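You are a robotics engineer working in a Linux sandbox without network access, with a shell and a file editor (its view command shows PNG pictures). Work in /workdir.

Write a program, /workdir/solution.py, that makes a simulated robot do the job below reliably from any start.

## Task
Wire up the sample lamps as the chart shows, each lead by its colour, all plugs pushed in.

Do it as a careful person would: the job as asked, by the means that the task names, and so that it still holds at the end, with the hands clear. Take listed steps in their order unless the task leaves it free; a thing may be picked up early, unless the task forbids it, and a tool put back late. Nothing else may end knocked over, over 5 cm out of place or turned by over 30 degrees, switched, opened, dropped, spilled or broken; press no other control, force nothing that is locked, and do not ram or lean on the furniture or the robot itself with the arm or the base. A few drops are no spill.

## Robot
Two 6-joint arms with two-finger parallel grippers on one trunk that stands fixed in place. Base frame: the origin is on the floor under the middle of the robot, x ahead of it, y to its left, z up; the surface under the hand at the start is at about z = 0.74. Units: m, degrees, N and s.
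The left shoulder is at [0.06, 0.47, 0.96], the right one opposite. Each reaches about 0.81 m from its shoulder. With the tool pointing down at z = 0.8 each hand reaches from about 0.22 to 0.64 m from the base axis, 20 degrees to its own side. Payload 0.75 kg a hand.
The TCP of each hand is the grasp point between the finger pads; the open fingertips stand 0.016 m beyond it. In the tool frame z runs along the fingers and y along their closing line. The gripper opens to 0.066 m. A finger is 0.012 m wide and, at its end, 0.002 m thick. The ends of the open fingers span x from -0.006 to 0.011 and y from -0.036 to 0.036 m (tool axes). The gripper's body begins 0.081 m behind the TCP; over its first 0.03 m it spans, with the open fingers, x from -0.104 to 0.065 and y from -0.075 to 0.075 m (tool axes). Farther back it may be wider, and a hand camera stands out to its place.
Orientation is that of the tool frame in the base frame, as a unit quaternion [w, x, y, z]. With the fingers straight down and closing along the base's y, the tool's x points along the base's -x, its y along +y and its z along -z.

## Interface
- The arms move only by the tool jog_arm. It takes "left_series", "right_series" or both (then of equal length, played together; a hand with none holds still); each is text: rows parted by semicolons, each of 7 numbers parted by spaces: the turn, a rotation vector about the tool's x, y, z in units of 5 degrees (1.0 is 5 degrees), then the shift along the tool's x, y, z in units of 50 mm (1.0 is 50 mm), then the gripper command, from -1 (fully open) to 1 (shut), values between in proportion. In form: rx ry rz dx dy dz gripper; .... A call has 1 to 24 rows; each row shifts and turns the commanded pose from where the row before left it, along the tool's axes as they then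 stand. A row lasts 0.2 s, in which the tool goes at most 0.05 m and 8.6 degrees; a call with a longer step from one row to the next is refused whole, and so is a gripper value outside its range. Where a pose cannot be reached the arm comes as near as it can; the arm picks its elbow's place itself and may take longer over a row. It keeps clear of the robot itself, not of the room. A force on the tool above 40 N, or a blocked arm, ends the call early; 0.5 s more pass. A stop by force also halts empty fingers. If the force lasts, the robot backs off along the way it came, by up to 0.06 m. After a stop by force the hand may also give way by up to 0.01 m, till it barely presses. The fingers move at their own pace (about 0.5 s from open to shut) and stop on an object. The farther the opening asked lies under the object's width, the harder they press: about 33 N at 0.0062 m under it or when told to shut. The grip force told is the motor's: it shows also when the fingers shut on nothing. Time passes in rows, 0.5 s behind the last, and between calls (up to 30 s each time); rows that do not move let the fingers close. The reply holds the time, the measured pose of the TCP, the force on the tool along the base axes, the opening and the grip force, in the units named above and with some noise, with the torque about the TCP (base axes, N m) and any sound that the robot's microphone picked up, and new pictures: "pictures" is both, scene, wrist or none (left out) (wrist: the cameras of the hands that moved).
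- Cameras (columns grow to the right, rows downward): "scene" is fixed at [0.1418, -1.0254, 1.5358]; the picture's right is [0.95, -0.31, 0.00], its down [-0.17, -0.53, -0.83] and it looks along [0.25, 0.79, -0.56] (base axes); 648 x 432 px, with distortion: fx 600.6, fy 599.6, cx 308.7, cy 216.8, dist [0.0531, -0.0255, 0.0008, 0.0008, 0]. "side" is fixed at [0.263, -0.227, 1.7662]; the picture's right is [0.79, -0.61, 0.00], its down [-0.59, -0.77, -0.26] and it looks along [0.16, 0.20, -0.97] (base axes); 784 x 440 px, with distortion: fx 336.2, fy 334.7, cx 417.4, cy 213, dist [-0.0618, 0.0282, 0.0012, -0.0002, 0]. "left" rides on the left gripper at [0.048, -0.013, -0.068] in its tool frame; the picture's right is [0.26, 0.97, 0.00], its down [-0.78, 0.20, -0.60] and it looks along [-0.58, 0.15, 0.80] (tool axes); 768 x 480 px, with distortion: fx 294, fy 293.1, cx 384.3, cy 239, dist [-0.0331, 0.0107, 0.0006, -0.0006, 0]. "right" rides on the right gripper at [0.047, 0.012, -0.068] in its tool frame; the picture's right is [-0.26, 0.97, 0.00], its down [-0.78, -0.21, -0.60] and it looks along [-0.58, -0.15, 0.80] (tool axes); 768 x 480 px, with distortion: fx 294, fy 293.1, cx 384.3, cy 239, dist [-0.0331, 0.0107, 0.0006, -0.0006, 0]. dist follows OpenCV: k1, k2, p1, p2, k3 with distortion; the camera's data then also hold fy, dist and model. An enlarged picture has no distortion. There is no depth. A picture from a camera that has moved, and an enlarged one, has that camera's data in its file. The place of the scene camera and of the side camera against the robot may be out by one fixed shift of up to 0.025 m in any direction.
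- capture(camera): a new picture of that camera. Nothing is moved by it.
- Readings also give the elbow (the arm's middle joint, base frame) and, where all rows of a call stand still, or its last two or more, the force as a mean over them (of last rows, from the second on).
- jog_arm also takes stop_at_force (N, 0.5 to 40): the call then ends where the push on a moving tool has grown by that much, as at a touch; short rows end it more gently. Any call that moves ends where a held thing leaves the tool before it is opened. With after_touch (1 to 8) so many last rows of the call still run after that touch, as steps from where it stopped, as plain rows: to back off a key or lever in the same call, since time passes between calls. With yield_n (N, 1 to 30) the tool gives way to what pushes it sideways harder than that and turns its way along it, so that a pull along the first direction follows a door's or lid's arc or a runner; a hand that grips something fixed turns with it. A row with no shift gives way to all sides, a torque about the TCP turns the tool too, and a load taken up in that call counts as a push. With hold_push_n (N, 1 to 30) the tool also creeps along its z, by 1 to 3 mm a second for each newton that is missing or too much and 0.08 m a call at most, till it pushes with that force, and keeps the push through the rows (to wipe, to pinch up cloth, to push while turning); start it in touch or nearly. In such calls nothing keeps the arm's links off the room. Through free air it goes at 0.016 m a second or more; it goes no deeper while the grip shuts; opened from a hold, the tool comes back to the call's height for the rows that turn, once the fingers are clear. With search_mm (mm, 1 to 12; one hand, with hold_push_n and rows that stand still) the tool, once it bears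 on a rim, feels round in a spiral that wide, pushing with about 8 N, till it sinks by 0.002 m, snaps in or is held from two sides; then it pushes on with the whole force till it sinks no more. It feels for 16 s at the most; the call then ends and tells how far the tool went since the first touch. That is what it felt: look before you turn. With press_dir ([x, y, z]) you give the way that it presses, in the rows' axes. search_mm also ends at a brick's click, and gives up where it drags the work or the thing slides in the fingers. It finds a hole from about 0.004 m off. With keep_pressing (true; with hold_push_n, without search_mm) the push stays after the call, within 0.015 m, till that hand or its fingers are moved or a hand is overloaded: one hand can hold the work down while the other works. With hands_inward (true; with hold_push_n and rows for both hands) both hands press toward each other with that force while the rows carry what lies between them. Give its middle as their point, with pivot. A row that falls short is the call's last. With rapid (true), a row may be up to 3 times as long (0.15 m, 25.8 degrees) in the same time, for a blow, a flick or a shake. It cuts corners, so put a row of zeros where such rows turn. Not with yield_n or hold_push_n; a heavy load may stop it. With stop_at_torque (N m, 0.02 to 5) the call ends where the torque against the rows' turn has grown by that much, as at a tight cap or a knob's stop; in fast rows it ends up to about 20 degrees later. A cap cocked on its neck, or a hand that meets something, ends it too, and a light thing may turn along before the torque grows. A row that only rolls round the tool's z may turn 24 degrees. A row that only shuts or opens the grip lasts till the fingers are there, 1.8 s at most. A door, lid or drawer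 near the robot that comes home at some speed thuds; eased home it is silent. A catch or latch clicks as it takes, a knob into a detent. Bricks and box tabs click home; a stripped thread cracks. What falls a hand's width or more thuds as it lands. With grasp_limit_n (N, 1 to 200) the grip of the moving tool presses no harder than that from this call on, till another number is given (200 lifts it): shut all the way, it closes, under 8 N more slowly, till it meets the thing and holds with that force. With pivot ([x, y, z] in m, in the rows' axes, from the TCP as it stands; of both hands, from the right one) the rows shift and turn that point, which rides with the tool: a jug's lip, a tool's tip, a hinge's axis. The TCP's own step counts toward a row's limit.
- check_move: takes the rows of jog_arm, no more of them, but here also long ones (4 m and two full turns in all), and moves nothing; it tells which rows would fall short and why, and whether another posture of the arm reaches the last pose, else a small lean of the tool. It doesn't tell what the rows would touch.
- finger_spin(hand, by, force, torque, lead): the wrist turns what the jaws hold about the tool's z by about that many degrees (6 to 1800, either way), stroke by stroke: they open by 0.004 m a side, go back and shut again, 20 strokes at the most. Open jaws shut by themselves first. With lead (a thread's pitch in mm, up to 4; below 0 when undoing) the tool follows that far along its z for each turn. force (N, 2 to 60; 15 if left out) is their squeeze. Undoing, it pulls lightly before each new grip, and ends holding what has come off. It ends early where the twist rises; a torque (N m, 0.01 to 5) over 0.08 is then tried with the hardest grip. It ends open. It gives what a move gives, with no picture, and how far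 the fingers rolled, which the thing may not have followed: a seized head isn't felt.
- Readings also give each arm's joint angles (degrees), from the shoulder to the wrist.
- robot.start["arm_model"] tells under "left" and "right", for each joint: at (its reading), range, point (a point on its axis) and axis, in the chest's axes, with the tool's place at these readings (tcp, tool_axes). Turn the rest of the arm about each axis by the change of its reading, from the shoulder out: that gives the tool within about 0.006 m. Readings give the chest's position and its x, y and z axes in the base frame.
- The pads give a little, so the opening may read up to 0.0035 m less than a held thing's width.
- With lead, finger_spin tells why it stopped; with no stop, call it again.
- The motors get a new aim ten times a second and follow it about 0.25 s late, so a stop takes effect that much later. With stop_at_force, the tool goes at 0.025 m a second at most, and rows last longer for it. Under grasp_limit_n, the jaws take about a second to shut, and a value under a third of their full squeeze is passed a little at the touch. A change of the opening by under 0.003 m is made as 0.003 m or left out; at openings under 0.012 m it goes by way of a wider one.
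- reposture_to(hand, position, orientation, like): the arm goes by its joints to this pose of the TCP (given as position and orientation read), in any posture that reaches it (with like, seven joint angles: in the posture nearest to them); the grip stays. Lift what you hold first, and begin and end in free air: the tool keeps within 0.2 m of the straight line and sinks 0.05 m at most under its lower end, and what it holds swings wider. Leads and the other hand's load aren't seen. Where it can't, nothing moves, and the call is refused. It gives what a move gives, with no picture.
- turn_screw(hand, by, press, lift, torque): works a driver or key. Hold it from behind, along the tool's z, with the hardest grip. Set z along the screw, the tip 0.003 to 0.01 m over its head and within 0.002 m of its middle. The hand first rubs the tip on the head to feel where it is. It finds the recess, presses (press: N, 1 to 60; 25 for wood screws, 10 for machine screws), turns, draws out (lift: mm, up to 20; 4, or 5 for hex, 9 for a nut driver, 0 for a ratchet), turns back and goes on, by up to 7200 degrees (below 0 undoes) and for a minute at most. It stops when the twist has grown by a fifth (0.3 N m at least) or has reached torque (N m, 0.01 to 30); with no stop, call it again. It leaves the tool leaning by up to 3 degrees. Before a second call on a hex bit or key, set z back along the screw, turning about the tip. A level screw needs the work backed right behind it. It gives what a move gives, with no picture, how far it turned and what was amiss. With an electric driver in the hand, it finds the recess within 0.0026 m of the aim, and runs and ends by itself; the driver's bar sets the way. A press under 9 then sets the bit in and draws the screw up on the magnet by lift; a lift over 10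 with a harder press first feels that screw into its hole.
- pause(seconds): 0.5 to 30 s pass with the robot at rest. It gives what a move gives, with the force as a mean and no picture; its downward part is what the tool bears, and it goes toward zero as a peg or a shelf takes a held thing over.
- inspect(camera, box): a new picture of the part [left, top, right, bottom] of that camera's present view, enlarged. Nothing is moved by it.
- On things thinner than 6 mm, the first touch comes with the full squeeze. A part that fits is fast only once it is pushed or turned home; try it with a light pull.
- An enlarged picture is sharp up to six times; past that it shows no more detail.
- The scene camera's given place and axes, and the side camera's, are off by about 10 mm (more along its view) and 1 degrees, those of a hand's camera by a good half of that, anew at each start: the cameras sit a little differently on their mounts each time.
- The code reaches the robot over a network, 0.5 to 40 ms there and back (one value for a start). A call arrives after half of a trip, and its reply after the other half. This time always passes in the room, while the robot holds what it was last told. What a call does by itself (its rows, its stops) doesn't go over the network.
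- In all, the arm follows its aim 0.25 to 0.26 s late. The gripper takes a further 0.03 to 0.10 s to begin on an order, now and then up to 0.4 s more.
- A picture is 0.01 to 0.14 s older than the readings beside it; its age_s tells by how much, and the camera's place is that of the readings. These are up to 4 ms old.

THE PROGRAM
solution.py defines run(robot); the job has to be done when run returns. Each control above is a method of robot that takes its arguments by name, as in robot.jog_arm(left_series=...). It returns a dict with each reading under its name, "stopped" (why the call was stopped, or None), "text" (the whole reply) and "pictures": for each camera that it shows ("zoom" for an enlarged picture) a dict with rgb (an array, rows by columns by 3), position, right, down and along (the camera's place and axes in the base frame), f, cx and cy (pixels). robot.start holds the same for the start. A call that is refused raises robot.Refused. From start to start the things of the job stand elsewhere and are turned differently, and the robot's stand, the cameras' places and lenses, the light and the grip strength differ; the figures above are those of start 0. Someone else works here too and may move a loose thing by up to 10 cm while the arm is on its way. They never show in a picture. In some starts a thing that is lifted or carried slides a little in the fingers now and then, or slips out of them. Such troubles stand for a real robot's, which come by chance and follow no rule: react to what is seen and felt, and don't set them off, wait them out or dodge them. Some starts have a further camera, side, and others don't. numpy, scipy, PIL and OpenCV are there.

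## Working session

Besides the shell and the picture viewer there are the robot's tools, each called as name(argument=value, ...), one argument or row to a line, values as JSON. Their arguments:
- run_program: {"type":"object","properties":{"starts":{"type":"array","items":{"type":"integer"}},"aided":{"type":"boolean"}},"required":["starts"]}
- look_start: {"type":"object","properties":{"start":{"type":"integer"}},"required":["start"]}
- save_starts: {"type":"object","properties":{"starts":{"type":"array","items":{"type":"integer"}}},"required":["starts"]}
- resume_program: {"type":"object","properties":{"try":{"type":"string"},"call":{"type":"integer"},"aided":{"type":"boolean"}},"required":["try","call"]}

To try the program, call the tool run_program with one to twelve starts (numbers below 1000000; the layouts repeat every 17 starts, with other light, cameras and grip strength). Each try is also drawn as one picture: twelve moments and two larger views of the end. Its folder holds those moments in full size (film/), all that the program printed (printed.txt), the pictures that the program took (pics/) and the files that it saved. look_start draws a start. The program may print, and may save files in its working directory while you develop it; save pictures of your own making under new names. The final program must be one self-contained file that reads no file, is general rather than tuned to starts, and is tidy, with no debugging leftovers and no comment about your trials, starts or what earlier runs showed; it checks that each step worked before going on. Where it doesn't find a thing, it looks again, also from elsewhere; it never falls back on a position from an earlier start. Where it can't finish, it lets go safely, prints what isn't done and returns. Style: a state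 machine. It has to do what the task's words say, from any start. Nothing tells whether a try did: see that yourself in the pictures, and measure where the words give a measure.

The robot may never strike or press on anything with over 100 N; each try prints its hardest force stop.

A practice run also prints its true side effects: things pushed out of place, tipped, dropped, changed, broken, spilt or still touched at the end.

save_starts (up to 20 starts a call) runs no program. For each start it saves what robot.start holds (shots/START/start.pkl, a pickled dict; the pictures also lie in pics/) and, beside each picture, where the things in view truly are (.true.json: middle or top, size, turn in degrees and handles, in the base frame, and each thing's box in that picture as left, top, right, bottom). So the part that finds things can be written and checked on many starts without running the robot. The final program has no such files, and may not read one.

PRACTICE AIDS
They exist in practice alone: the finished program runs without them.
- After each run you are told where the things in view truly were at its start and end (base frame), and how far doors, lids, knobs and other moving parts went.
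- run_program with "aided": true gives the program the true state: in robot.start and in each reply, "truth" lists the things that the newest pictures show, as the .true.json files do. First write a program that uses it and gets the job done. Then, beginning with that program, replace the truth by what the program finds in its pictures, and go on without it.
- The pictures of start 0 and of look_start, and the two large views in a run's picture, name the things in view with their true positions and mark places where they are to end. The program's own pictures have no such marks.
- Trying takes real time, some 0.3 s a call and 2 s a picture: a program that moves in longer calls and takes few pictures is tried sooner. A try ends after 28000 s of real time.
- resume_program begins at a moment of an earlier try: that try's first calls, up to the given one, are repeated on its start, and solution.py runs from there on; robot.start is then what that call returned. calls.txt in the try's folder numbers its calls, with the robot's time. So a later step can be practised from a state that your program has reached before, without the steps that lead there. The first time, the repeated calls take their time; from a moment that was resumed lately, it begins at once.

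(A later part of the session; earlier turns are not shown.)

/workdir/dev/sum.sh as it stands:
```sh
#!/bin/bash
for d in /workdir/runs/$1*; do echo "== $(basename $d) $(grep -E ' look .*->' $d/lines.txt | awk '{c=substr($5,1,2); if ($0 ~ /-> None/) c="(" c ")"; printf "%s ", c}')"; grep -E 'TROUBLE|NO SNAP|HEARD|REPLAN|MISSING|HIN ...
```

run_program(
  starts=[188,190,191,192,193,194,196,197,199],
)

```text
start 188: the program ran to its end; ended at 976 s after 502 calls; force stops 0; side effects: none; picture: runs/036_start188/film.png
truly, at the start (base frame, m): red lead middle [0.285, 0.088, 0.742]; red plug middle [0.392, 0.112, 0.747], turned -91.0 degrees; red plug middle [0.391, 0.06, 0.747], turned -91.0 degrees; orange lead middle [0.348, 0.371, 0.742]; orange plug middle [0.458, 0.374, 0.747], turned -102.0 degrees; orange plug middle [0.446, 0.323, 0.747], turned -102.0 degrees; blue lead middle [0.313, -0.049, 0.742]; blue plug middle [0.419, -0.081, 0.747], turned -121.0 degrees; blue plug middle [0.391, -0.125, 0.747], turned -118.0 degrees; green lead middle [0.304, -0.217, 0.742]; green plug middle [0.41, -0.19, 0.747], turned -89.0 degrees; green plug middle [0.411, -0.242, 0.747], turned -89.0 degrees; yellow lead middle [0.359, -0.372, 0.742]; yellow plug middle [0.467, -0.351, 0.747], turned -93.0 degrees; yellow plug middle [0.465, -0.403, 0.747], turned -93.0 degrees; purple lead middle [0.297, -0.011, 0.744]
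truly, at the end (base frame, m): red lead middle [0.397, 0.133, 0.753]; red plug middle [0.495, 0.22, 0.769], turned -89.0 degrees; red plug middle [0.495, 0.048, 0.769], turned -91.0 degrees; orange lead middle [0.39, 0.287, 0.754]; orange plug middle [0.496, 0.325, 0.769], turned -90.0 degrees; orange plug middle [0.496, 0.26, 0.769], turned -90.0 degrees; blue lead middle [0.394, -0.142, 0.754]; blue plug middle [0.495, -0.072, 0.769], turned -89.0 degrees; blue plug middle [0.496, -0.214, 0.77], turned -90.0 degrees; green lead middle [0.43, -0.225, 0.763]; green plug middle [0.495, -0.254, 0.77], turned -91.0 degrees; green plug middle [0.495, -0.318, 0.77], turned -93.0 degrees; yellow lead middle [0.397, -0.094, 0.755]; yellow plug middle [0.495, -0.032, 0.769], turned -89.0 degrees; yellow plug middle [0.496, -0.144, 0.771], turned 44.0 degrees; purple lead middle [0.391, 0.062, 0.754]
All leads are plugged in as the chart shows.
calls 503 time 976.4 cpu 60

start 190: the program ran to its end; ended at 977 s after 493 calls; force stops 0; side effects: none; picture: runs/036_start190/film.png
truly, at the start (base frame, m): red lead middle [0.327, 0.071, 0.742]; red plug middle [0.437, 0.079, 0.747], turned -100.0 degrees; red plug middle [0.428, 0.027, 0.747], turned -100.0 degrees; orange lead middle [0.34, 0.234, 0.742]; orange plug middle [0.438, 0.288, 0.747], turned -74.0 degrees; orange plug middle [0.447, 0.239, 0.747], turned -77.0 degrees; blue lead middle [0.324, -0.147, 0.742]; blue plug middle [0.434, -0.141, 0.747], turned -101.0 degrees; blue plug middle [0.424, -0.192, 0.747], turned -101.0 degrees; green lead middle [0.302, -0.218, 0.742]; green plug middle [0.41, -0.236, 0.747], turned -113.0 degrees; green plug middle [0.39, -0.284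, 0.747], turned -113.0 degrees; yellow lead middle [0.345, -0.368, 0.742]; yellow plug middle [0.453, -0.347, 0.747], turned -93.0 degrees; yellow plug middle [0.451, -0.399, 0.747], turned -93.0 degrees; purple lead middle [0.293, -0.078, 0.742]
truly, at the end (base frame, m): red lead middle [0.397, 0.084, 0.753]; red plug middle [0.495, 0.17, 0.769], turned -90.0 degrees; red plug middle [0.495, -0.002, 0.769], turned -90.0 degrees; orange lead middle [0.39, 0.248, 0.753]; orange plug middle [0.496, 0.275, 0.769], turned -90.0 degrees; orange plug middle [0.495, 0.21, 0.769], turned -91.0 degrees; blue lead middle [0.394, -0.191, 0.754]; blue plug middle [0.496, -0.122, 0.77], turned -90.0 degrees; blue plug middle [0.496, -0.264, 0.77], turned -90.0 degrees; green lead middle [0.39, -0.337, 0.755]; green plug middle [0.496, -0.304, 0.77], turned -90.0 degrees; green plug middle [0.496, -0.369, 0.77], turned -90.0 degrees; yellow lead middle [0.392, -0.139, 0.754]; yellow plug middle [0.495, -0.082, 0.769], turned -90.0 degrees; yellow plug middle [0.496, -0.194, 0.77], turned -90.0 degrees; purple lead middle [0.391, 0.015, 0.754]
All leads are plugged in as the chart shows.
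calls 494 time 977.1 cpu 83

start 191: the program ran to its end; ended at 1058 s after 540 calls; force stops 0; side effects: none; picture: runs/036_start191/film.png
truly, at the start (base frame, m): red lead middle [0.262, 0.077, 0.744]; red plug middle [0.355, 0.115, 0.747], turned -90.0 degrees; red plug middle [0.377, 0.072, 0.747], turned -80.0 degrees; orange lead middle [0.276, 0.327, 0.742]; orange plug middle [0.385, 0.343, 0.747], turned -95.0 degrees; orange plug middle [0.38, 0.292, 0.747], turned -95.0 degrees; blue lead middle [0.325, -0.141, 0.743]; blue plug middle [0.42, -0.088, 0.747], turned -74.0 degrees; blue plug middle [0.436, -0.136, 0.747], turned -78.0 degrees; green lead middle [0.271, -0.222, 0.744]; green plug middle [0.38, -0.203, 0.747], turned -91.0 degrees; green plug middle [0.377, -0.254, 0.748], turned -94.0 degrees; yellow lead middle [0.322, -0.281, 0.742]; yellow plug middle [0.431, -0.296, 0.747], turned -112.0 degrees; yellow plug middle [0.411, -0.345, 0.747], turned -112.0 degrees; purple lead middle [0.346, 0.022, 0.742]
truly, at the end (base frame, m): red lead middle [0.397, 0.135, 0.76]; red plug middle [0.495, 0.22, 0.77], turned -90.0 degrees; red plug middle [0.496, 0.048, 0.77], turned -90.0 degrees; orange lead middle [0.39, 0.29, 0.753]; orange plug middle [0.496, 0.325, 0.77], turned -90.0 degrees; orange plug middle [0.495, 0.26, 0.769], turned -90.0 degrees; blue lead middle [0.394, -0.141, 0.754]; blue plug middle [0.496, -0.072, 0.77], turned -90.0 degrees; blue plug middle [0.495, -0.214, 0.77], turned -90.0 degrees; green lead middle [0.39, -0.28, 0.754]; green plug middle [0.496, -0.254, 0.77], turned -90.0 degrees; green plug middle [0.495, -0.319, 0.769], turned -91.0 degrees; yellow lead middle [0.392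, -0.089, 0.754]; yellow plug middle [0.495, -0.032, 0.769], turned -90.0 degrees; yellow plug middle [0.496, -0.144, 0.77], turned -90.0 degrees; purple lead middle [0.391, 0.063, 0.753]
All leads are plugged in as the chart shows.
calls 541 time 1058.3 cpu 76

start 192: the program ran to its end; ended at 914 s after 475 calls; force stops 1, the hardest at 40 N; side effects: none; picture: runs/036_start192/film.png
truly, at the start (base frame, m): red lead middle [0.305, 0.077, 0.742]; red plug middle [0.393, 0.143, 0.747], turned -67.0 degrees; red plug middle [0.414, 0.095, 0.747], turned -67.0 degrees; orange lead middle [0.282, 0.379, 0.742]; orange plug middle [0.388, 0.349, 0.747], turned -119.0 degrees; orange plug middle [0.362, 0.304, 0.747], turned -119.0 degrees; blue lead middle [0.31, -0.129, 0.742]; blue plug middle [0.409, -0.08, 0.747], turned -78.0 degrees; blue plug middle [0.42, -0.131, 0.747], turned -78.0 degrees; green lead middle [0.298, -0.224, 0.742]; green plug middle [0.403, -0.189, 0.747], turned -85.0 degrees; green plug middle [0.407, -0.241, 0.747], turned -85.0 degrees; yellow lead middle [0.289, -0.299, 0.742]; yellow plug middle [0.399, -0.302, 0.747], turned -105.0 degrees; yellow plug middle [0.385, -0.352, 0.747], turned -105.0 degrees; purple lead middle [0.337, -0.038, 0.742]
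truly, at the end (base frame, m): red lead middle [0.397, 0.133, 0.753]; red plug middle [0.495, 0.22, 0.769], turned -90.0 degrees; red plug middle [0.495, 0.048, 0.769], turned -91.0 degrees; orange lead middle [0.39, 0.288, 0.754]; orange plug middle [0.495, 0.325, 0.769], turned -90.0 degrees; orange plug middle [0.495, 0.26, 0.769], turned -90.0 degrees; blue lead middle [0.394, -0.141, 0.753]; blue plug middle [0.495, -0.072, 0.769], turned -90.0 degrees; blue plug middle [0.495, -0.214, 0.769], turned -90.0 degrees; green lead middle [0.39, -0.283, 0.755]; green plug middle [0.496, -0.319, 0.77], turned -90.0 degrees; yellow lead middle [0.392, -0.089, 0.754]; yellow plug middle [0.496, -0.032, 0.77], turned -90.0 degrees; yellow plug middle [0.496, -0.144, 0.769], turned -90.0 degrees; purple lead middle [0.391, 0.063, 0.754]; purple plug middle [0.495, 0.115, 0.77], turned -91.0 degrees
All leads are plugged in as the chart shows.
calls 476 time 914.4 cpu 67

start 193: the program ran to its end; ended at 905 s after 454 calls; force stops 0; side effects: none; picture: runs/036_start193/film.png
truly, at the start (base frame, m): red lead middle [0.333, 0.064, 0.742]; red plug middle [0.424, 0.125, 0.747], turned -70.0 degrees; red plug middle [0.442, 0.076, 0.747], turned -70.0 degrees; orange lead middle [0.311, 0.394, 0.742]; orange plug middle [0.416, 0.36, 0.747], turned -122.0 degrees; orange plug middle [0.388, 0.315, 0.747], turned -122.0 degrees; blue lead middle [0.257, -0.037, 0.742]; blue plug middle [0.363, -0.009, 0.747], turned -89.0 degrees; blue plug middle [0.364, -0.061, 0.747], turned -89.0 degrees; green lead middle [0.346, -0.163, 0.742]; green plug middle [0.456, -0.167, 0.747], turned -106.0 degrees; green plug middle [0.443, -0.217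, 0.747], turned -106.0 degrees; yellow lead middle [0.306, -0.333, 0.742]; yellow plug middle [0.406, -0.288, 0.747], turned -80.0 degrees; yellow plug middle [0.416, -0.34, 0.747], turned -80.0 degrees; purple lead middle [0.35, -0.105, 0.75]
truly, at the end (base frame, m): red lead middle [0.397, 0.135, 0.754]; red plug middle [0.495, 0.22, 0.769], turned -90.0 degrees; orange lead middle [0.39, 0.287, 0.754]; orange plug middle [0.495, 0.325, 0.769], turned -90.0 degrees; orange plug middle [0.495, 0.26, 0.769], turned -90.0 degrees; blue lead middle [0.394, -0.144, 0.753]; blue plug middle [0.495, -0.072, 0.769], turned -90.0 degrees; blue plug middle [0.495, -0.214, 0.769], turned -91.0 degrees; green lead middle [0.39, -0.286, 0.753]; green plug middle [0.495, -0.254, 0.769], turned -90.0 degrees; green plug middle [0.495, -0.319, 0.769], turned -91.0 degrees; yellow lead middle [0.392, -0.088, 0.755]; yellow plug middle [0.496, -0.032, 0.77], turned -90.0 degrees; yellow plug middle [0.495, -0.144, 0.771], turned -90.0 degrees; purple lead middle [0.393, 0.068, 0.759]; purple plug middle [0.495, 0.115, 0.769], turned -90.0 degrees
All leads are plugged in as the chart shows.
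calls 455 time 905.2 cpu 64

start 194: the program ran to its end; ended at 922 s after 480 calls; force stops 15, the hardest at 67 N; side effects: none; picture: runs/036_start194/film.png
truly, at the start (base frame, m): red lead middle [0.312, 0.104, 0.742]; red plug middle [0.415, 0.067, 0.747], turned -123.0 degrees; red plug middle [0.387, 0.023, 0.747], turned -123.0 degrees; orange lead middle [0.322, 0.278, 0.742]; orange plug middle [0.425, 0.317, 0.747], turned -83.0 degrees; orange plug middle [0.431, 0.265, 0.747], turned -83.0 degrees; blue lead middle [0.313, -0.099, 0.742]; blue plug middle [0.413, -0.145, 0.747], turned -129.0 degrees; blue plug middle [0.38, -0.185, 0.747], turned -129.0 degrees; green lead middle [0.35, -0.237, 0.742]; green plug middle [0.46, -0.236, 0.747], turned -103.0 degrees; green plug middle [0.449, -0.286, 0.747], turned -103.0 degrees; yellow lead middle [0.285, -0.384, 0.742]; yellow plug middle [0.391, -0.355, 0.747], turned -88.0 degrees; yellow plug middle [0.393, -0.407, 0.747], turned -88.0 degrees; purple lead middle [0.354, 0.015, 0.743]
truly, at the end (base frame, m): red lead middle [0.397, 0.084, 0.754]; red plug middle [0.495, 0.17, 0.769], turned -89.0 degrees; red plug middle [0.495, -0.002, 0.769], turned -91.0 degrees; orange lead middle [0.39, 0.241, 0.752]; orange plug middle [0.495, 0.275, 0.769], turned -90.0 degrees; orange plug middle [0.495, 0.21, 0.769], turned -90.0 degrees; blue lead middle [0.394, -0.192, 0.754]; blue plug middle [0.496, -0.122, 0.77], turned -90.0 degrees; blue plug middle [0.496, -0.264, 0.77], turned -90.0 degrees; green lead middle [0.39, -0.338, 0.755]; green plug middle [0.496, -0.304, 0.77], turned -90.0 degrees; green plug middle [0.496, -0.369, 0.77], turned -90.0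 degrees; yellow lead middle [0.391, -0.139, 0.754]; yellow plug middle [0.495, -0.082, 0.769], turned -90.0 degrees; yellow plug middle [0.496, -0.194, 0.77], turned -90.0 degrees; purple lead middle [0.406, 0.05, 0.781]
All leads are plugged in as the chart shows.
calls 481 time 922.1 cpu 55

start 196: the program ran to its end; ended at 1054 s after 539 calls; force stops 0; side effects: none; picture: runs/036_start196/film.png
truly, at the start (base frame, m): red lead middle [0.281, 0.108, 0.742]; red plug middle [0.377, 0.164, 0.747], turned -74.0 degrees; red plug middle [0.391, 0.114, 0.747], turned -74.0 degrees; orange lead middle [0.301, 0.385, 0.742]; orange plug middle [0.409, 0.408, 0.747], turned -92.0 degrees; orange plug middle [0.407, 0.356, 0.747], turned -92.0 degrees; blue lead middle [0.329, -0.037, 0.745]; blue plug middle [0.44, -0.032, 0.747], turned -100.0 degrees; blue plug middle [0.427, -0.082, 0.747], turned -103.0 degrees; green lead middle [0.356, -0.236, 0.742]; green plug middle [0.426, -0.15, 0.747], turned -54.0 degrees; green plug middle [0.458, -0.192, 0.747], turned -53.0 degrees; yellow lead middle [0.317, -0.249, 0.745]; yellow plug middle [0.429, -0.259, 0.748], turned -107.0 degrees; yellow plug middle [0.41, -0.3, 0.747], turned -104.0 degrees; purple lead middle [0.316, -0.001, 0.742]
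truly, at the end (base frame, m): red lead middle [0.397, 0.184, 0.754]; red plug middle [0.495, 0.27, 0.769], turned -89.0 degrees; red plug middle [0.495, 0.098, 0.769], turned -91.0 degrees; orange lead middle [0.39, 0.337, 0.754]; orange plug middle [0.496, 0.375, 0.769], turned -90.0 degrees; orange plug middle [0.495, 0.31, 0.769], turned -90.0 degrees; blue lead middle [0.394, -0.094, 0.755]; blue plug middle [0.496, -0.022, 0.77], turned -89.0 degrees; blue plug middle [0.496, -0.164, 0.77], turned -90.0 degrees; green lead middle [0.39, -0.245, 0.754]; green plug middle [0.494, -0.204, 0.77], turned -90.0 degrees; green plug middle [0.495, -0.269, 0.769], turned -90.0 degrees; yellow lead middle [0.392, -0.038, 0.754]; yellow plug middle [0.496, 0.018, 0.77], turned -89.0 degrees; yellow plug middle [0.496, -0.094, 0.77], turned -90.0 degrees; purple lead middle [0.391, 0.108, 0.754]
All leads are plugged in as the chart shows.
calls 540 time 1054.1 cpu 72

start 197: the program ran to its end; ended at 873 s after 456 calls; force stops 0; side effects: none; picture: runs/036_start197/film.png
truly, at the start (base frame, m): red lead middle [0.286, 0.168, 0.743]; red plug middle [0.397, 0.175, 0.747], turned -100.0 degrees; red plug middle [0.386, 0.124, 0.747], turned -96.0 degrees; orange lead middle [0.329, 0.401, 0.742]; orange plug middle [0.435, 0.372, 0.747], turned -119.0 degrees; orange plug middle [0.41, 0.326, 0.747], turned -119.0 degrees; blue lead middle [0.318, -0.1, 0.742]; blue plug middle [0.405, -0.034, 0.747], turned -67.0 degrees; blue plug middle [0.426, -0.081, 0.747], turned -67.0 degrees; green lead middle [0.263, -0.167, 0.744]; green plug middle [0.369, -0.145, 0.747], turned -87.0 degrees; green plug middle [0.371, -0.177, 0.747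], turned -84.0 degrees; yellow lead middle [0.322, -0.252, 0.742]; yellow plug middle [0.432, -0.248, 0.747], turned -101.0 degrees; yellow plug middle [0.422, -0.299, 0.747], turned -101.0 degrees; purple lead middle [0.366, 0.092, 0.743]
truly, at the end (base frame, m): red lead middle [0.398, 0.183, 0.754]; red plug middle [0.496, 0.27, 0.77], turned -90.0 degrees; red plug middle [0.496, 0.098, 0.77], turned -91.0 degrees; orange lead middle [0.39, 0.348, 0.753]; orange plug middle [0.495, 0.375, 0.769], turned -90.0 degrees; orange plug middle [0.496, 0.31, 0.769], turned -90.0 degrees; blue lead middle [0.394, -0.094, 0.754]; blue plug middle [0.495, -0.022, 0.769], turned -89.0 degrees; blue plug middle [0.496, -0.164, 0.77], turned -90.0 degrees; green lead middle [0.39, -0.237, 0.755]; green plug middle [0.496, -0.204, 0.77], turned -90.0 degrees; green plug middle [0.496, -0.269, 0.77], turned -90.0 degrees; yellow lead middle [0.391, -0.038, 0.755]; yellow plug middle [0.495, 0.018, 0.769], turned -90.0 degrees; yellow plug middle [0.495, -0.094, 0.771], turned -90.0 degrees; purple lead middle [0.432, 0.094, 0.76]
All leads are plugged in as the chart shows.
calls 457 time 873.4 cpu 65

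start 199: the program ran to its end; ended at 885 s after 458 calls; force stops 0; side effects: none; picture: runs/036_start199/film.png
truly, at the start (base frame, m): red lead middle [0.273, 0.115, 0.742]; red plug middle [0.37, 0.168, 0.747], turned -75.0 degrees; red plug middle [0.384, 0.117, 0.747], turned -75.0 degrees; orange lead middle [0.309, 0.401, 0.742]; orange plug middle [0.419, 0.407, 0.747], turned -100.0 degrees; orange plug middle [0.409, 0.356, 0.747], turned -100.0 degrees; blue lead middle [0.303, -0.014, 0.742]; blue plug middle [0.411, -0.035, 0.747], turned -115.0 degrees; blue plug middle [0.389, -0.082, 0.747], turned -115.0 degrees; green lead middle [0.276, -0.193, 0.742]; green plug middle [0.371, -0.137, 0.747], turned -73.0 degrees; green plug middle [0.386, -0.187, 0.747], turned -73.0 degrees; yellow lead middle [0.315, -0.356, 0.742]; yellow plug middle [0.393, -0.279, 0.747], turned -59.0 degrees; yellow plug middle [0.42, -0.323, 0.747], turned -59.0 degrees; purple lead middle [0.363, 0.07, 0.742]
truly, at the end (base frame, m): red lead middle [0.397, 0.185, 0.755]; red plug middle [0.496, 0.27, 0.77], turned -90.0 degrees; red plug middle [0.495, 0.098, 0.769], turned -90.0 degrees; orange lead middle [0.39, 0.336, 0.752]; orange plug middle [0.495, 0.375, 0.769], turned -90.0 degrees; orange plug middle [0.495, 0.31, 0.769], turned -90.0 degrees; blue lead middle [0.394, -0.09, 0.753]; blue plug middle [0.495, -0.022, 0.769], turned -90.0 degrees; blue plug middle [0.496, -0.164, 0.77], turned -91.0 degrees; green lead middle [0.39, -0.235, 0.753]; green plug middle [0.495, -0.204, 0.769], turned -90.0 degrees; green plug middle [0.496, -0.269, 0.77], turned -90.0 degrees; yellow lead middle [0.392, -0.038, 0.754]; yellow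 plug middle [0.495, 0.018, 0.769], turned -90.0 degrees; yellow plug middle [0.496, -0.094, 0.77], turned -90.0 degrees; purple lead middle [0.391, 0.114, 0.752]
All leads are plugged in as the chart shows.
calls 459 time 884.7 cpu 62
```

```bash
cd /workdir && ls runs | tail -20 && bash dev/sum.sh 036 | head -150
```

```text
031_start166
031_start168
032_start168
033_start170
033_start172
033_start176
033_start178
033_start183
033_start185
034_start170
035_start176
036_start188
036_start190
036_start191
036_start192
036_start193
036_start194
036_start196
036_start197
036_start199
== 036_start188 gr gr (or) (or) bl bl bl bl or or re re pu pu bl bl ye ye ye ye ye ye ye ye 
[154] GRASP ('the plug alone between the fingers') [161] HINDERED black 1 0.0 0.0 [409] GRASP Stopped('the fingers rest on something') [416] HINDERED yellow 1 0.0 0.07 [421] GRASP ('the plug alone between the fingers') [428] HINDERED yellow 2 0.0 0.0 [443] REPLAN [452] GRASP ('the plug alone between the fingers') [459] HINDERED yellow 1 0.0 0.0
== 036_start190 or or bl bl re re pu pu (ye) (ye) gr gr bl bl bl bl ye ye 
[44] SURVEY ('as many terminals on the chart as sockets') [368] GRASP ('the plug alone between the fingers') [375] HINDERED blue 1 0.0 0.0
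== 036_start191 or or bl bl (ye) (ye) gr gr bl bl bl bl ye ye (re) (re) (re) pu pu pu pu re re re re 
[251] GRASP ('the plug alone between the fingers') [258] HINDERED blue 1 0.0 0.0 [351] GRASP ('the plug alone between the fingers') [358] HINDERED red 1 0.0 0.01 [392] GRASP ('the plug alone between the fingers') [399] HINDERED purple 1 0.0 0.0 [465] GRASP ('the plug alone between the fingers') [472] HINDERED red 2 0.5 0.0
== 036_start192 (ye) (ye) gr gr bl bl (or) (re) (re) (or) bl bl or or re re pu pu ye ye 
[435] PUSH Stopped('r4 40 N 
== 036_start193 (or) (or) bl bl or or re re (ye) (ye) gr gr (pu) pu pu bl bl ye ye 

== 036_start194 or or bl bl (ye) (ye) gr gr bl bl ye ye pu pu re re pu 
[377] NO SNAP 3 18 8.7 [396] LOOK Stopped('r4 43 N  [397] LOOK Stopped('r3 56 N  [398] LOOK Stopped('r3 66 N  [399] LOOK Stopped('r3 50 N  [400] LOOK Stopped('r3 50 N  [401] LOOK Stopped('r3 53 N  [402] LOOK Stopped('r3 67 N  [403] LOOK Stopped('r3 63 N  [404] LOOK Stopped('r4 56 N  [405] LOOK Stopped('r4 56 N  [406] LOOK Stopped('r4 58 N  [407] LOOK Stopped('r4 58 N  [408] LOOK Stopped('r3 56 N  [409] LOOK Stopped('r4 44 N  [410] LOOK Stopped('r4 48 N  [411] HEARD pop
== 036_start196 (or) (or) bl bl bl bl or or re re pu pu (bl) (bl) (bl) ye ye gr gr gr gr bl bl bl bl bl 
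[89] GRASP ('the plug alone between the fingers') [96] HINDERED black 1 0.0 0.0 [306] GRASP ('the plug alone between the fingers') [313] HINDERED blue 1 0.0 0.0 [378] GRASP ('the plug alone between the fingers') [385] HINDERED green 1 0.0 0.0 [475] GRASP ('the plug alone between the fingers') [482] HINDERED blue 1 0.0 0.0 [487] GRASP ('the plug alone between the fingers') [494] HINDERED blue 2 0.0 0.0
== 036_start197 or or bl bl (ye) (ye) gr gr bl bl pu (re) pu re re ye ye 
[299] HINDERED red 1 0.0 0.33
== 036_start199 or or bl bl (ye) (ye) gr gr bl bl ye ye (re) (re) (re) pu pu re re 
[338] GRASP ('the plug alone between the fingers') [345] HINDERED red 1 0.0 0.0
```

```bash
cd /workdir && wc -l src/* && cat src/a_base* src/g_hand*
```

```text
  123 src/a_base.py
  186 src/c_calib.py
  166 src/d_row.py
   58 src/e_chart.py
  304 src/f_plug.py
  154 src/g_hand.py
  145 src/h_plan.py
  345 src/i_states.py
 1481 total
from collections import Counter
from contextlib import suppress
from dataclasses import dataclass, replace
from enum import Enum, auto
from itertools import combinations, product

import cv2
import numpy as np
from scipy.optimize import least_squares
from scipy.sparse import coo_matrix
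from scipy.sparse.csgraph import connected_components
from scipy.spatial.transform import Rotation

inv = np.linalg.inv
norm = np.linalg.norm

TABLE_Z = 0.74
SOCKET_HEIGHT = 0.03
HUES = {'red': (-25, 13, 0.08), 'orange': (13, 40, 0.08), 'yellow': (40, 80, 0.08),
        'green': (80, 180, 0.06), 'blue': (180, 245, 0.3), 'purple': (245, 320, 0.08)}
LYING_SPREAD = (6, 6, 0.7, 3, 2, 15)
ROLLED_SPREAD = (6, 6, 1.5, 10, 6, 15)
PROPPED_SPREAD = (6, 6, 5, 8, 10, 15)
HELD_SPREAD = (0.7, 0.5, 0.7, 1, 1.5, 1)
SLID_SPREAD = (3, 0.5, 3, 1, 6, 1)
SEATED_SPREAD = (1.5, 1, 1, 8, 2, 2)
JOINTS = [0, 1, 3, 4, 5, 6]
FINGERTIP = (0.0035, 0.0, 0.016)
FINGER = np.array([[-1.3, 0, 16], [8.5, 0, 16], [8.5, 1.3, 16], [-1.3, 1.3, 16],
                   [-32, 2, -80], [16, 3, -56], [12, 70, -56], [-32, 130, -60]]) / 1000
FINGER_EDGES = np.array([[[-4.45, 0.72, 6], [-1.3, 0, 16]], [[-1.3, 0, 16], [8.5, 0, 16]],
                         [[8.5, 1.3, 16], [8.7, 8.4, 8]]]) / 1000


class NotSeen(Exception):
    """Something that is needed does not show in the pictures."""


class Stopped(Exception):
    """A move did not reach its end."""


def turn(vector):
    """Rotation matrix of a rotation vector."""
    return cv2.Rodrigues(np.asarray(vector, float))[0]


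def turn_vector(matrix):
    return Rotation.from_matrix(matrix).as_rotvec()


def frame(place=(0, 0, 0), axes=None):
    pose = np.eye(4)
    pose[:3, 3] = place
    if axes is not None:
        pose[:3, :3] = axes
    return pose


def twist(step):
    return frame(step[:3], turn(step[3:]))


def carry(pose, points):
    return np.asarray(points) @ pose[:3, :3].T + pose[:3, 3]


def heading(place, yaw=0.0, roll=0.0):
    """Frame whose x points level at that yaw and which is rolled about it (degrees)."""
    return frame(place, turn([0, 0, np.radians(yaw)]) @ turn([np.radians(roll), 0, 0]))


def tool_pose(place, yaw=0.0, pitch=0.0, roll=0.0):
    """Fingers down, then tipped forward by pitch (degrees)."""
    down = turn([0, -np.radians(pitch), 0]) @ np.diag([-1.0, 1.0, -1.0])
    return heading(place, yaw, roll) @ frame(axes=down)


def pose_gap(goal, pose):
    """Shift and turn from pose to goal, in base axes."""
    return np.r_[goal[:3, 3] - pose[:3, 3], turn_vector(goal[:3, :3] @ pose[:3, :3].T)]


def camera_pose(picture):
    axes = np.array([picture['right'], picture['down'], picture['along']]).T
    return frame(picture['position'], Rotation.from_matrix(axes).as_matrix())


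class Chain:
    """Kinematics of one arm, from its joints to the TCP."""

    def __init__(self, start, side):
        model, chest = start['arm_model'][side], np.round(start['chest position'], 3)
        self.rest = np.radians(model['at'])[JOINTS]
        self.limits = np.radians(model['range'])[JOINTS]
        self.points = np.array(model['point'])[JOINTS] + chest
        self.axes = np.array(model['axis'])[JOINTS]
        self.axes /= norm(self.axes, axis=1)[:, None]
        axes = Rotation.from_matrix(np.array(model['tool_axes']).T).as_matrix()
        self.tool = frame(model['tcp'] + chest, axes)

    def pose_and_jacobian(self, joints):
        pose, points, axes = np.eye(4), [], []
        for point, axis, angle in zip(self.points, self.axes, joints - self.rest):
            points.append(carry(pose, point))
            axes.append(pose[:3, :3] @ axis)
            rotation = turn(axis * angle)
            pose = pose @ frame(point - rotation @ point, rotation)
        pose = pose @ self.tool
        return pose, np.hstack([np.cross(axes, pose[:3, 3] - np.array(points)), axes]).T

    def pose(self, joints):
        return self.pose_and_jacobian(joints)[0]

    def solve(self, goal, joints):
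        for _ in range(40):
            pose, jacobian = self.pose_and_jacobian(joints)
            gap = pose_gap(goal, pose)
            if np.abs(gap).max() < 1e-6:
                break
            step = np.linalg.solve(jacobian.T @ jacobian + 1e-6 * np.eye(6), jacobian.T @ gap)
            joints = joints + step * min(1, 0.3 / np.abs(step).max())
        return joints


class Hand:
    """One arm. Its poses are those of the point between the fingertips, where that truly is."""

    TIP = frame(FINGERTIP)
    FRICTION = np.radians([0.12, 0.15, 0.4, 0.16, 0.21, 0.16])
    FRICTION_BY_LEVER = np.radians([0, 1.8, 0, 0, 0, 0])
    SAG_BY_LEVER = np.radians([0, 3.0, 1.0, 2.8, 1.5, 0])
    STIFFNESS = np.degrees([3.0, 3.0, 5.0, 0.7, 1.5, 0.7])

    def __init__(self, robot, side):
        self.robot, self.side, self.sign = robot, side, 1 if side == 'left' else -1
        self.optics = Optics(robot.start, side)
        self.chain, self.white, self.widths = self.optics.chain, None, []
        self.snapped = self.popped = False
        self.read(robot.start)
        self.command, self.grip, self.bias, self.adrift = self.joints, -1.0, np.zeros(6), True

    def read(self, reply):
        w, x, y, z = reply[self.side + '_orientation']
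        tcp = frame(reply[self.side + '_position'], Rotation.from_quat([x, y, z, w]).as_matrix())
        self.joints = self.chain.solve(tcp, np.radians(reply[self.side + '_joint angles'])[JOINTS])
        self.opening = reply[self.side + '_finger_gap']
        self.force = np.array(reply[self.side + '_wrist_force'])
        self.snapped |= 'snap' in str(reply.get('heard'))
        self.popped |= 'pop' in str(reply.get('heard'))
        if reply.get('heard') and reply['heard']!='snap': say('HEARD',reply['heard']) #DEV

    @property
    def pose(self):
        return self.pose_at(self.joints)

    @property
    def holds_plug(self):
        return self.grip == 1 and 0.0105 < self.opening < 0.0145

    def pose_at(self, joints):
        return self.optics.base @ self.chain.pose(joints + self.optics.offsets) @ self.TIP

    def joints_for(self, pose):
        """The joint angles for a pose, with the wrist bent downward: the arm does not follow past a straight wrist."""
        tcp = inv(self.optics.base) @ pose @ inv(self.TIP)
        x, y, _ = tcp[:3, 3] - self.chain.points[0]
        joints = self.chain.solve(tcp, np.r_[np.arctan2(-self.sign * y, x), np.radians([20, 110, 0, 40, 20])])
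        if np.sin(joints[4] - self.optics.offsets[4]) < 0:
            joints = self.chain.solve(tcp, joints + [0, 0, 0, np.pi, -2 * joints[4], np.pi])
        angles, (low, high) = (joints - self.optics.offsets + np.pi) % (2 * np.pi) - np.pi, self.chain.limits.T
        spare = min(*(angles - low), *(high - angles), angles[4])
        if spare < np.radians(2) or norm(pose_gap(tcp, self.chain.pose(joints))) > 1e-4:
            raise Stopped('out of reach')
        return angles

    def lead(self, joints, ways):
        """How far the command has to lead the joints, against weight and friction, to turn them in those ways."""
        lever = self.chain.pose_and_jacobian(joints)[1][2]
        return ways * (self.FRICTION + self.FRICTION_BY_LEVER * np.abs(lever)) + self.SAG_BY_LEVER * lever + self.bias

    def send(self, commands, **options):
        """Take the commanded pose through these joint angles."""
        rows, last = [], self.command
        for joints in commands:
            whole = pose_gap(inv(self.chain.pose(last)) @ self.chain.pose(joints), frame())
            parts = int(max(norm(whole[:3]) / 0.045, np.degrees(norm(whole[3:])) / 8)) + 1
            poses = [twist(share * whole) for share in np.linspace(0, 1, parts + 1)]
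            for step in map(np.matmul, map(inv, poses), poses[1:]):
                row = *np.degrees(turn_vector(step[:3, :3])) / 5, *step[:3, 3] / 0.05, self.grip
                rows.append(' '.join(f'{value:.5f}' for value in row))
            last = joints
        q0=self.joints #DEV
        for first in range(0, len(rows), 24):
            reply = self.robot.jog_arm(**{self.side + '_series': '; '.join(rows[first:first + 24])}, **options)
            self.read(reply)
            if first+24>=len(rows) or reply['stopped']: NOTES.append(('send',self.side,len(REC.log)-1,q0,self.joints,last,self.bias)) #DEV
            if reply['stopped']:
                self.command, self.adrift = self.joints + self.lead(self.joints, 0), True
                raise Stopped(reply['stopped'])
        self.command = last
        return reply

    def route(self, start, end, pace):
        """Joint angles along a straight line of the fingertips that ends slowly, the wrist's joints turning evenly."""
        here, there = self.pose_at(start)[:3, 3], self.pose_at(end)[:3, 3]
        count = int(1.5 * max(norm(there - here), 0.2 * np.abs(end - start).max()) / pace) + 2
        route = []
        for share in np.sin(np.linspace(0, np.pi / 2, count + 1)[1:-1]):
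            joints, place = start + share * (end - start), here + share * (there - here)
            for _ in range(3):
                jacobian = self.chain.pose_and_jacobian(joints + self.optics.offsets)[1]
                joints[:3] += np.linalg.solve(jacobian[:3, :3], place - self.pose_at(joints)[:3, 3])
            route.append(joints)
        return route + [end]

    def glide(self, *poses, pace):
        """Go through poses at no more than pace (metres a row). Returns what the joints fall short by."""
        route = [self.joints]
        for pose in poses:
            route += self.route(route[-1], self.joints_for(pose), pace)
        commands = [joints + self.lead(joints, np.sign(joints - last)) for last, joints in zip(route, route[1:])]
        self.send(commands + commands[-1:])
        if np.abs(route[-1] - self.joints).max() > np.radians(20):
            self.adrift = True
            raise Stopped('the arm did not follow')
        return route[-1] - self.joints

    def move(self, *poses, pace=0.04, within=np.inf):
        """Glide through free air, learn from what is left over, and settle on the last pose."""
        for _ in range(3):
            self.bias = np.clip(self.bias + 0.7 * self.glide(*poses, pace=pace), -0.02, 0.02)
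            poses, gap = poses[-1:], pose_gap(poses[-1], self.pose)
            if within<1: say('   gap',gap[:3]*1000,np.degrees(gap[3:]),level=3) #DEV
            if norm(gap * [1, 1, 1, 0.04, 0.04, 0.04]) < within:
                break

    def push(self, pose, axis, force):
        """Aim so far beyond a pose close by that the soft joints bear along an axis with that force.

        The joints' friction counts toward the robot's force limit. Where that would be reached, the elbow and
        then the shoulder stand still, and the elbow's friction carries a part of the load.
        """
        jacobian = self.chain.pose_and_jacobian(self.joints + self.optics.offsets)[1]
        jacobian[:3] += np.cross(jacobian[3:].T, self.pose[:3, :3] @ FINGERTIP).T
        gap, torques = pose_gap(pose, self.pose), jacobian[:3].T @ axis * force
        weights = np.array([1, 1, 1, 0.02, 0.02, 0.06])
        for shoulder, elbow in (1, 1), (1, 0), (0, 0):
            to_joints = np.linalg.pinv(weights[:, None] * jacobian * [1, shoulder, elbow, 1, 1, 1], 1e-4) * weights
            ways = np.sign(np.round(to_joints @ (gap + np.r_[0.005 * axis, 0, 0, 0]), 9))
            ways[2] -= 0.5 * (1 - elbow) * np.sign(torques[2])
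            ways *= force > 0
            friction = (self.lead(self.joints, ways) - self.lead(self.joints, 0)) * self.STIFFNESS
            DBG['pred']=-np.linalg.solve(jacobian.T, torques + friction)[:3] #DEV
            if max(norm(np.linalg.solve(jacobian.T, torques + friction)[:3]), (norm(self.force) + 5) * elbow) < 35:
                break
        DBG['free']=elbow+shoulder #DEV
        command = self.joints + to_joints @ gap + self.lead(self.joints, ways) + torques / self.STIFFNESS
        self.send([*np.linspace(self.command, command, 4)[1:], command])

    def set_opening(self, opening):
        self.grip = float(np.clip(1 - opening / 0.033, -1, 1))
        self.send([self.command])

    def set_posture(self, pose):
        """Go to a pose in free air by the joints, which also makes the commanded pose known."""
        joints = self.joints_for(pose)
        tcp = self.chain.pose(joints)
        x, y, z, w = Rotation.from_matrix(tcp[:3, :3]).as_quat().tolist()
        self.read(self.robot.reposture_to(hand=self.side, position=tcp[:3, 3].tolist(), orientation=[w, x, y, z],
                                          like=np.insert(np.degrees(joints), 2, 0).tolist()))
        self.command, self.bias, self.adrift = joints, np.zeros(6), False

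    def look(self):
        reply = self.send([self.command], pictures='wrist')
        taken = reply['pictures'][self.side], self.optics, self.joints, self.opening
        return View(*taken) if self.white is None else Sight(*taken, self.white)
```

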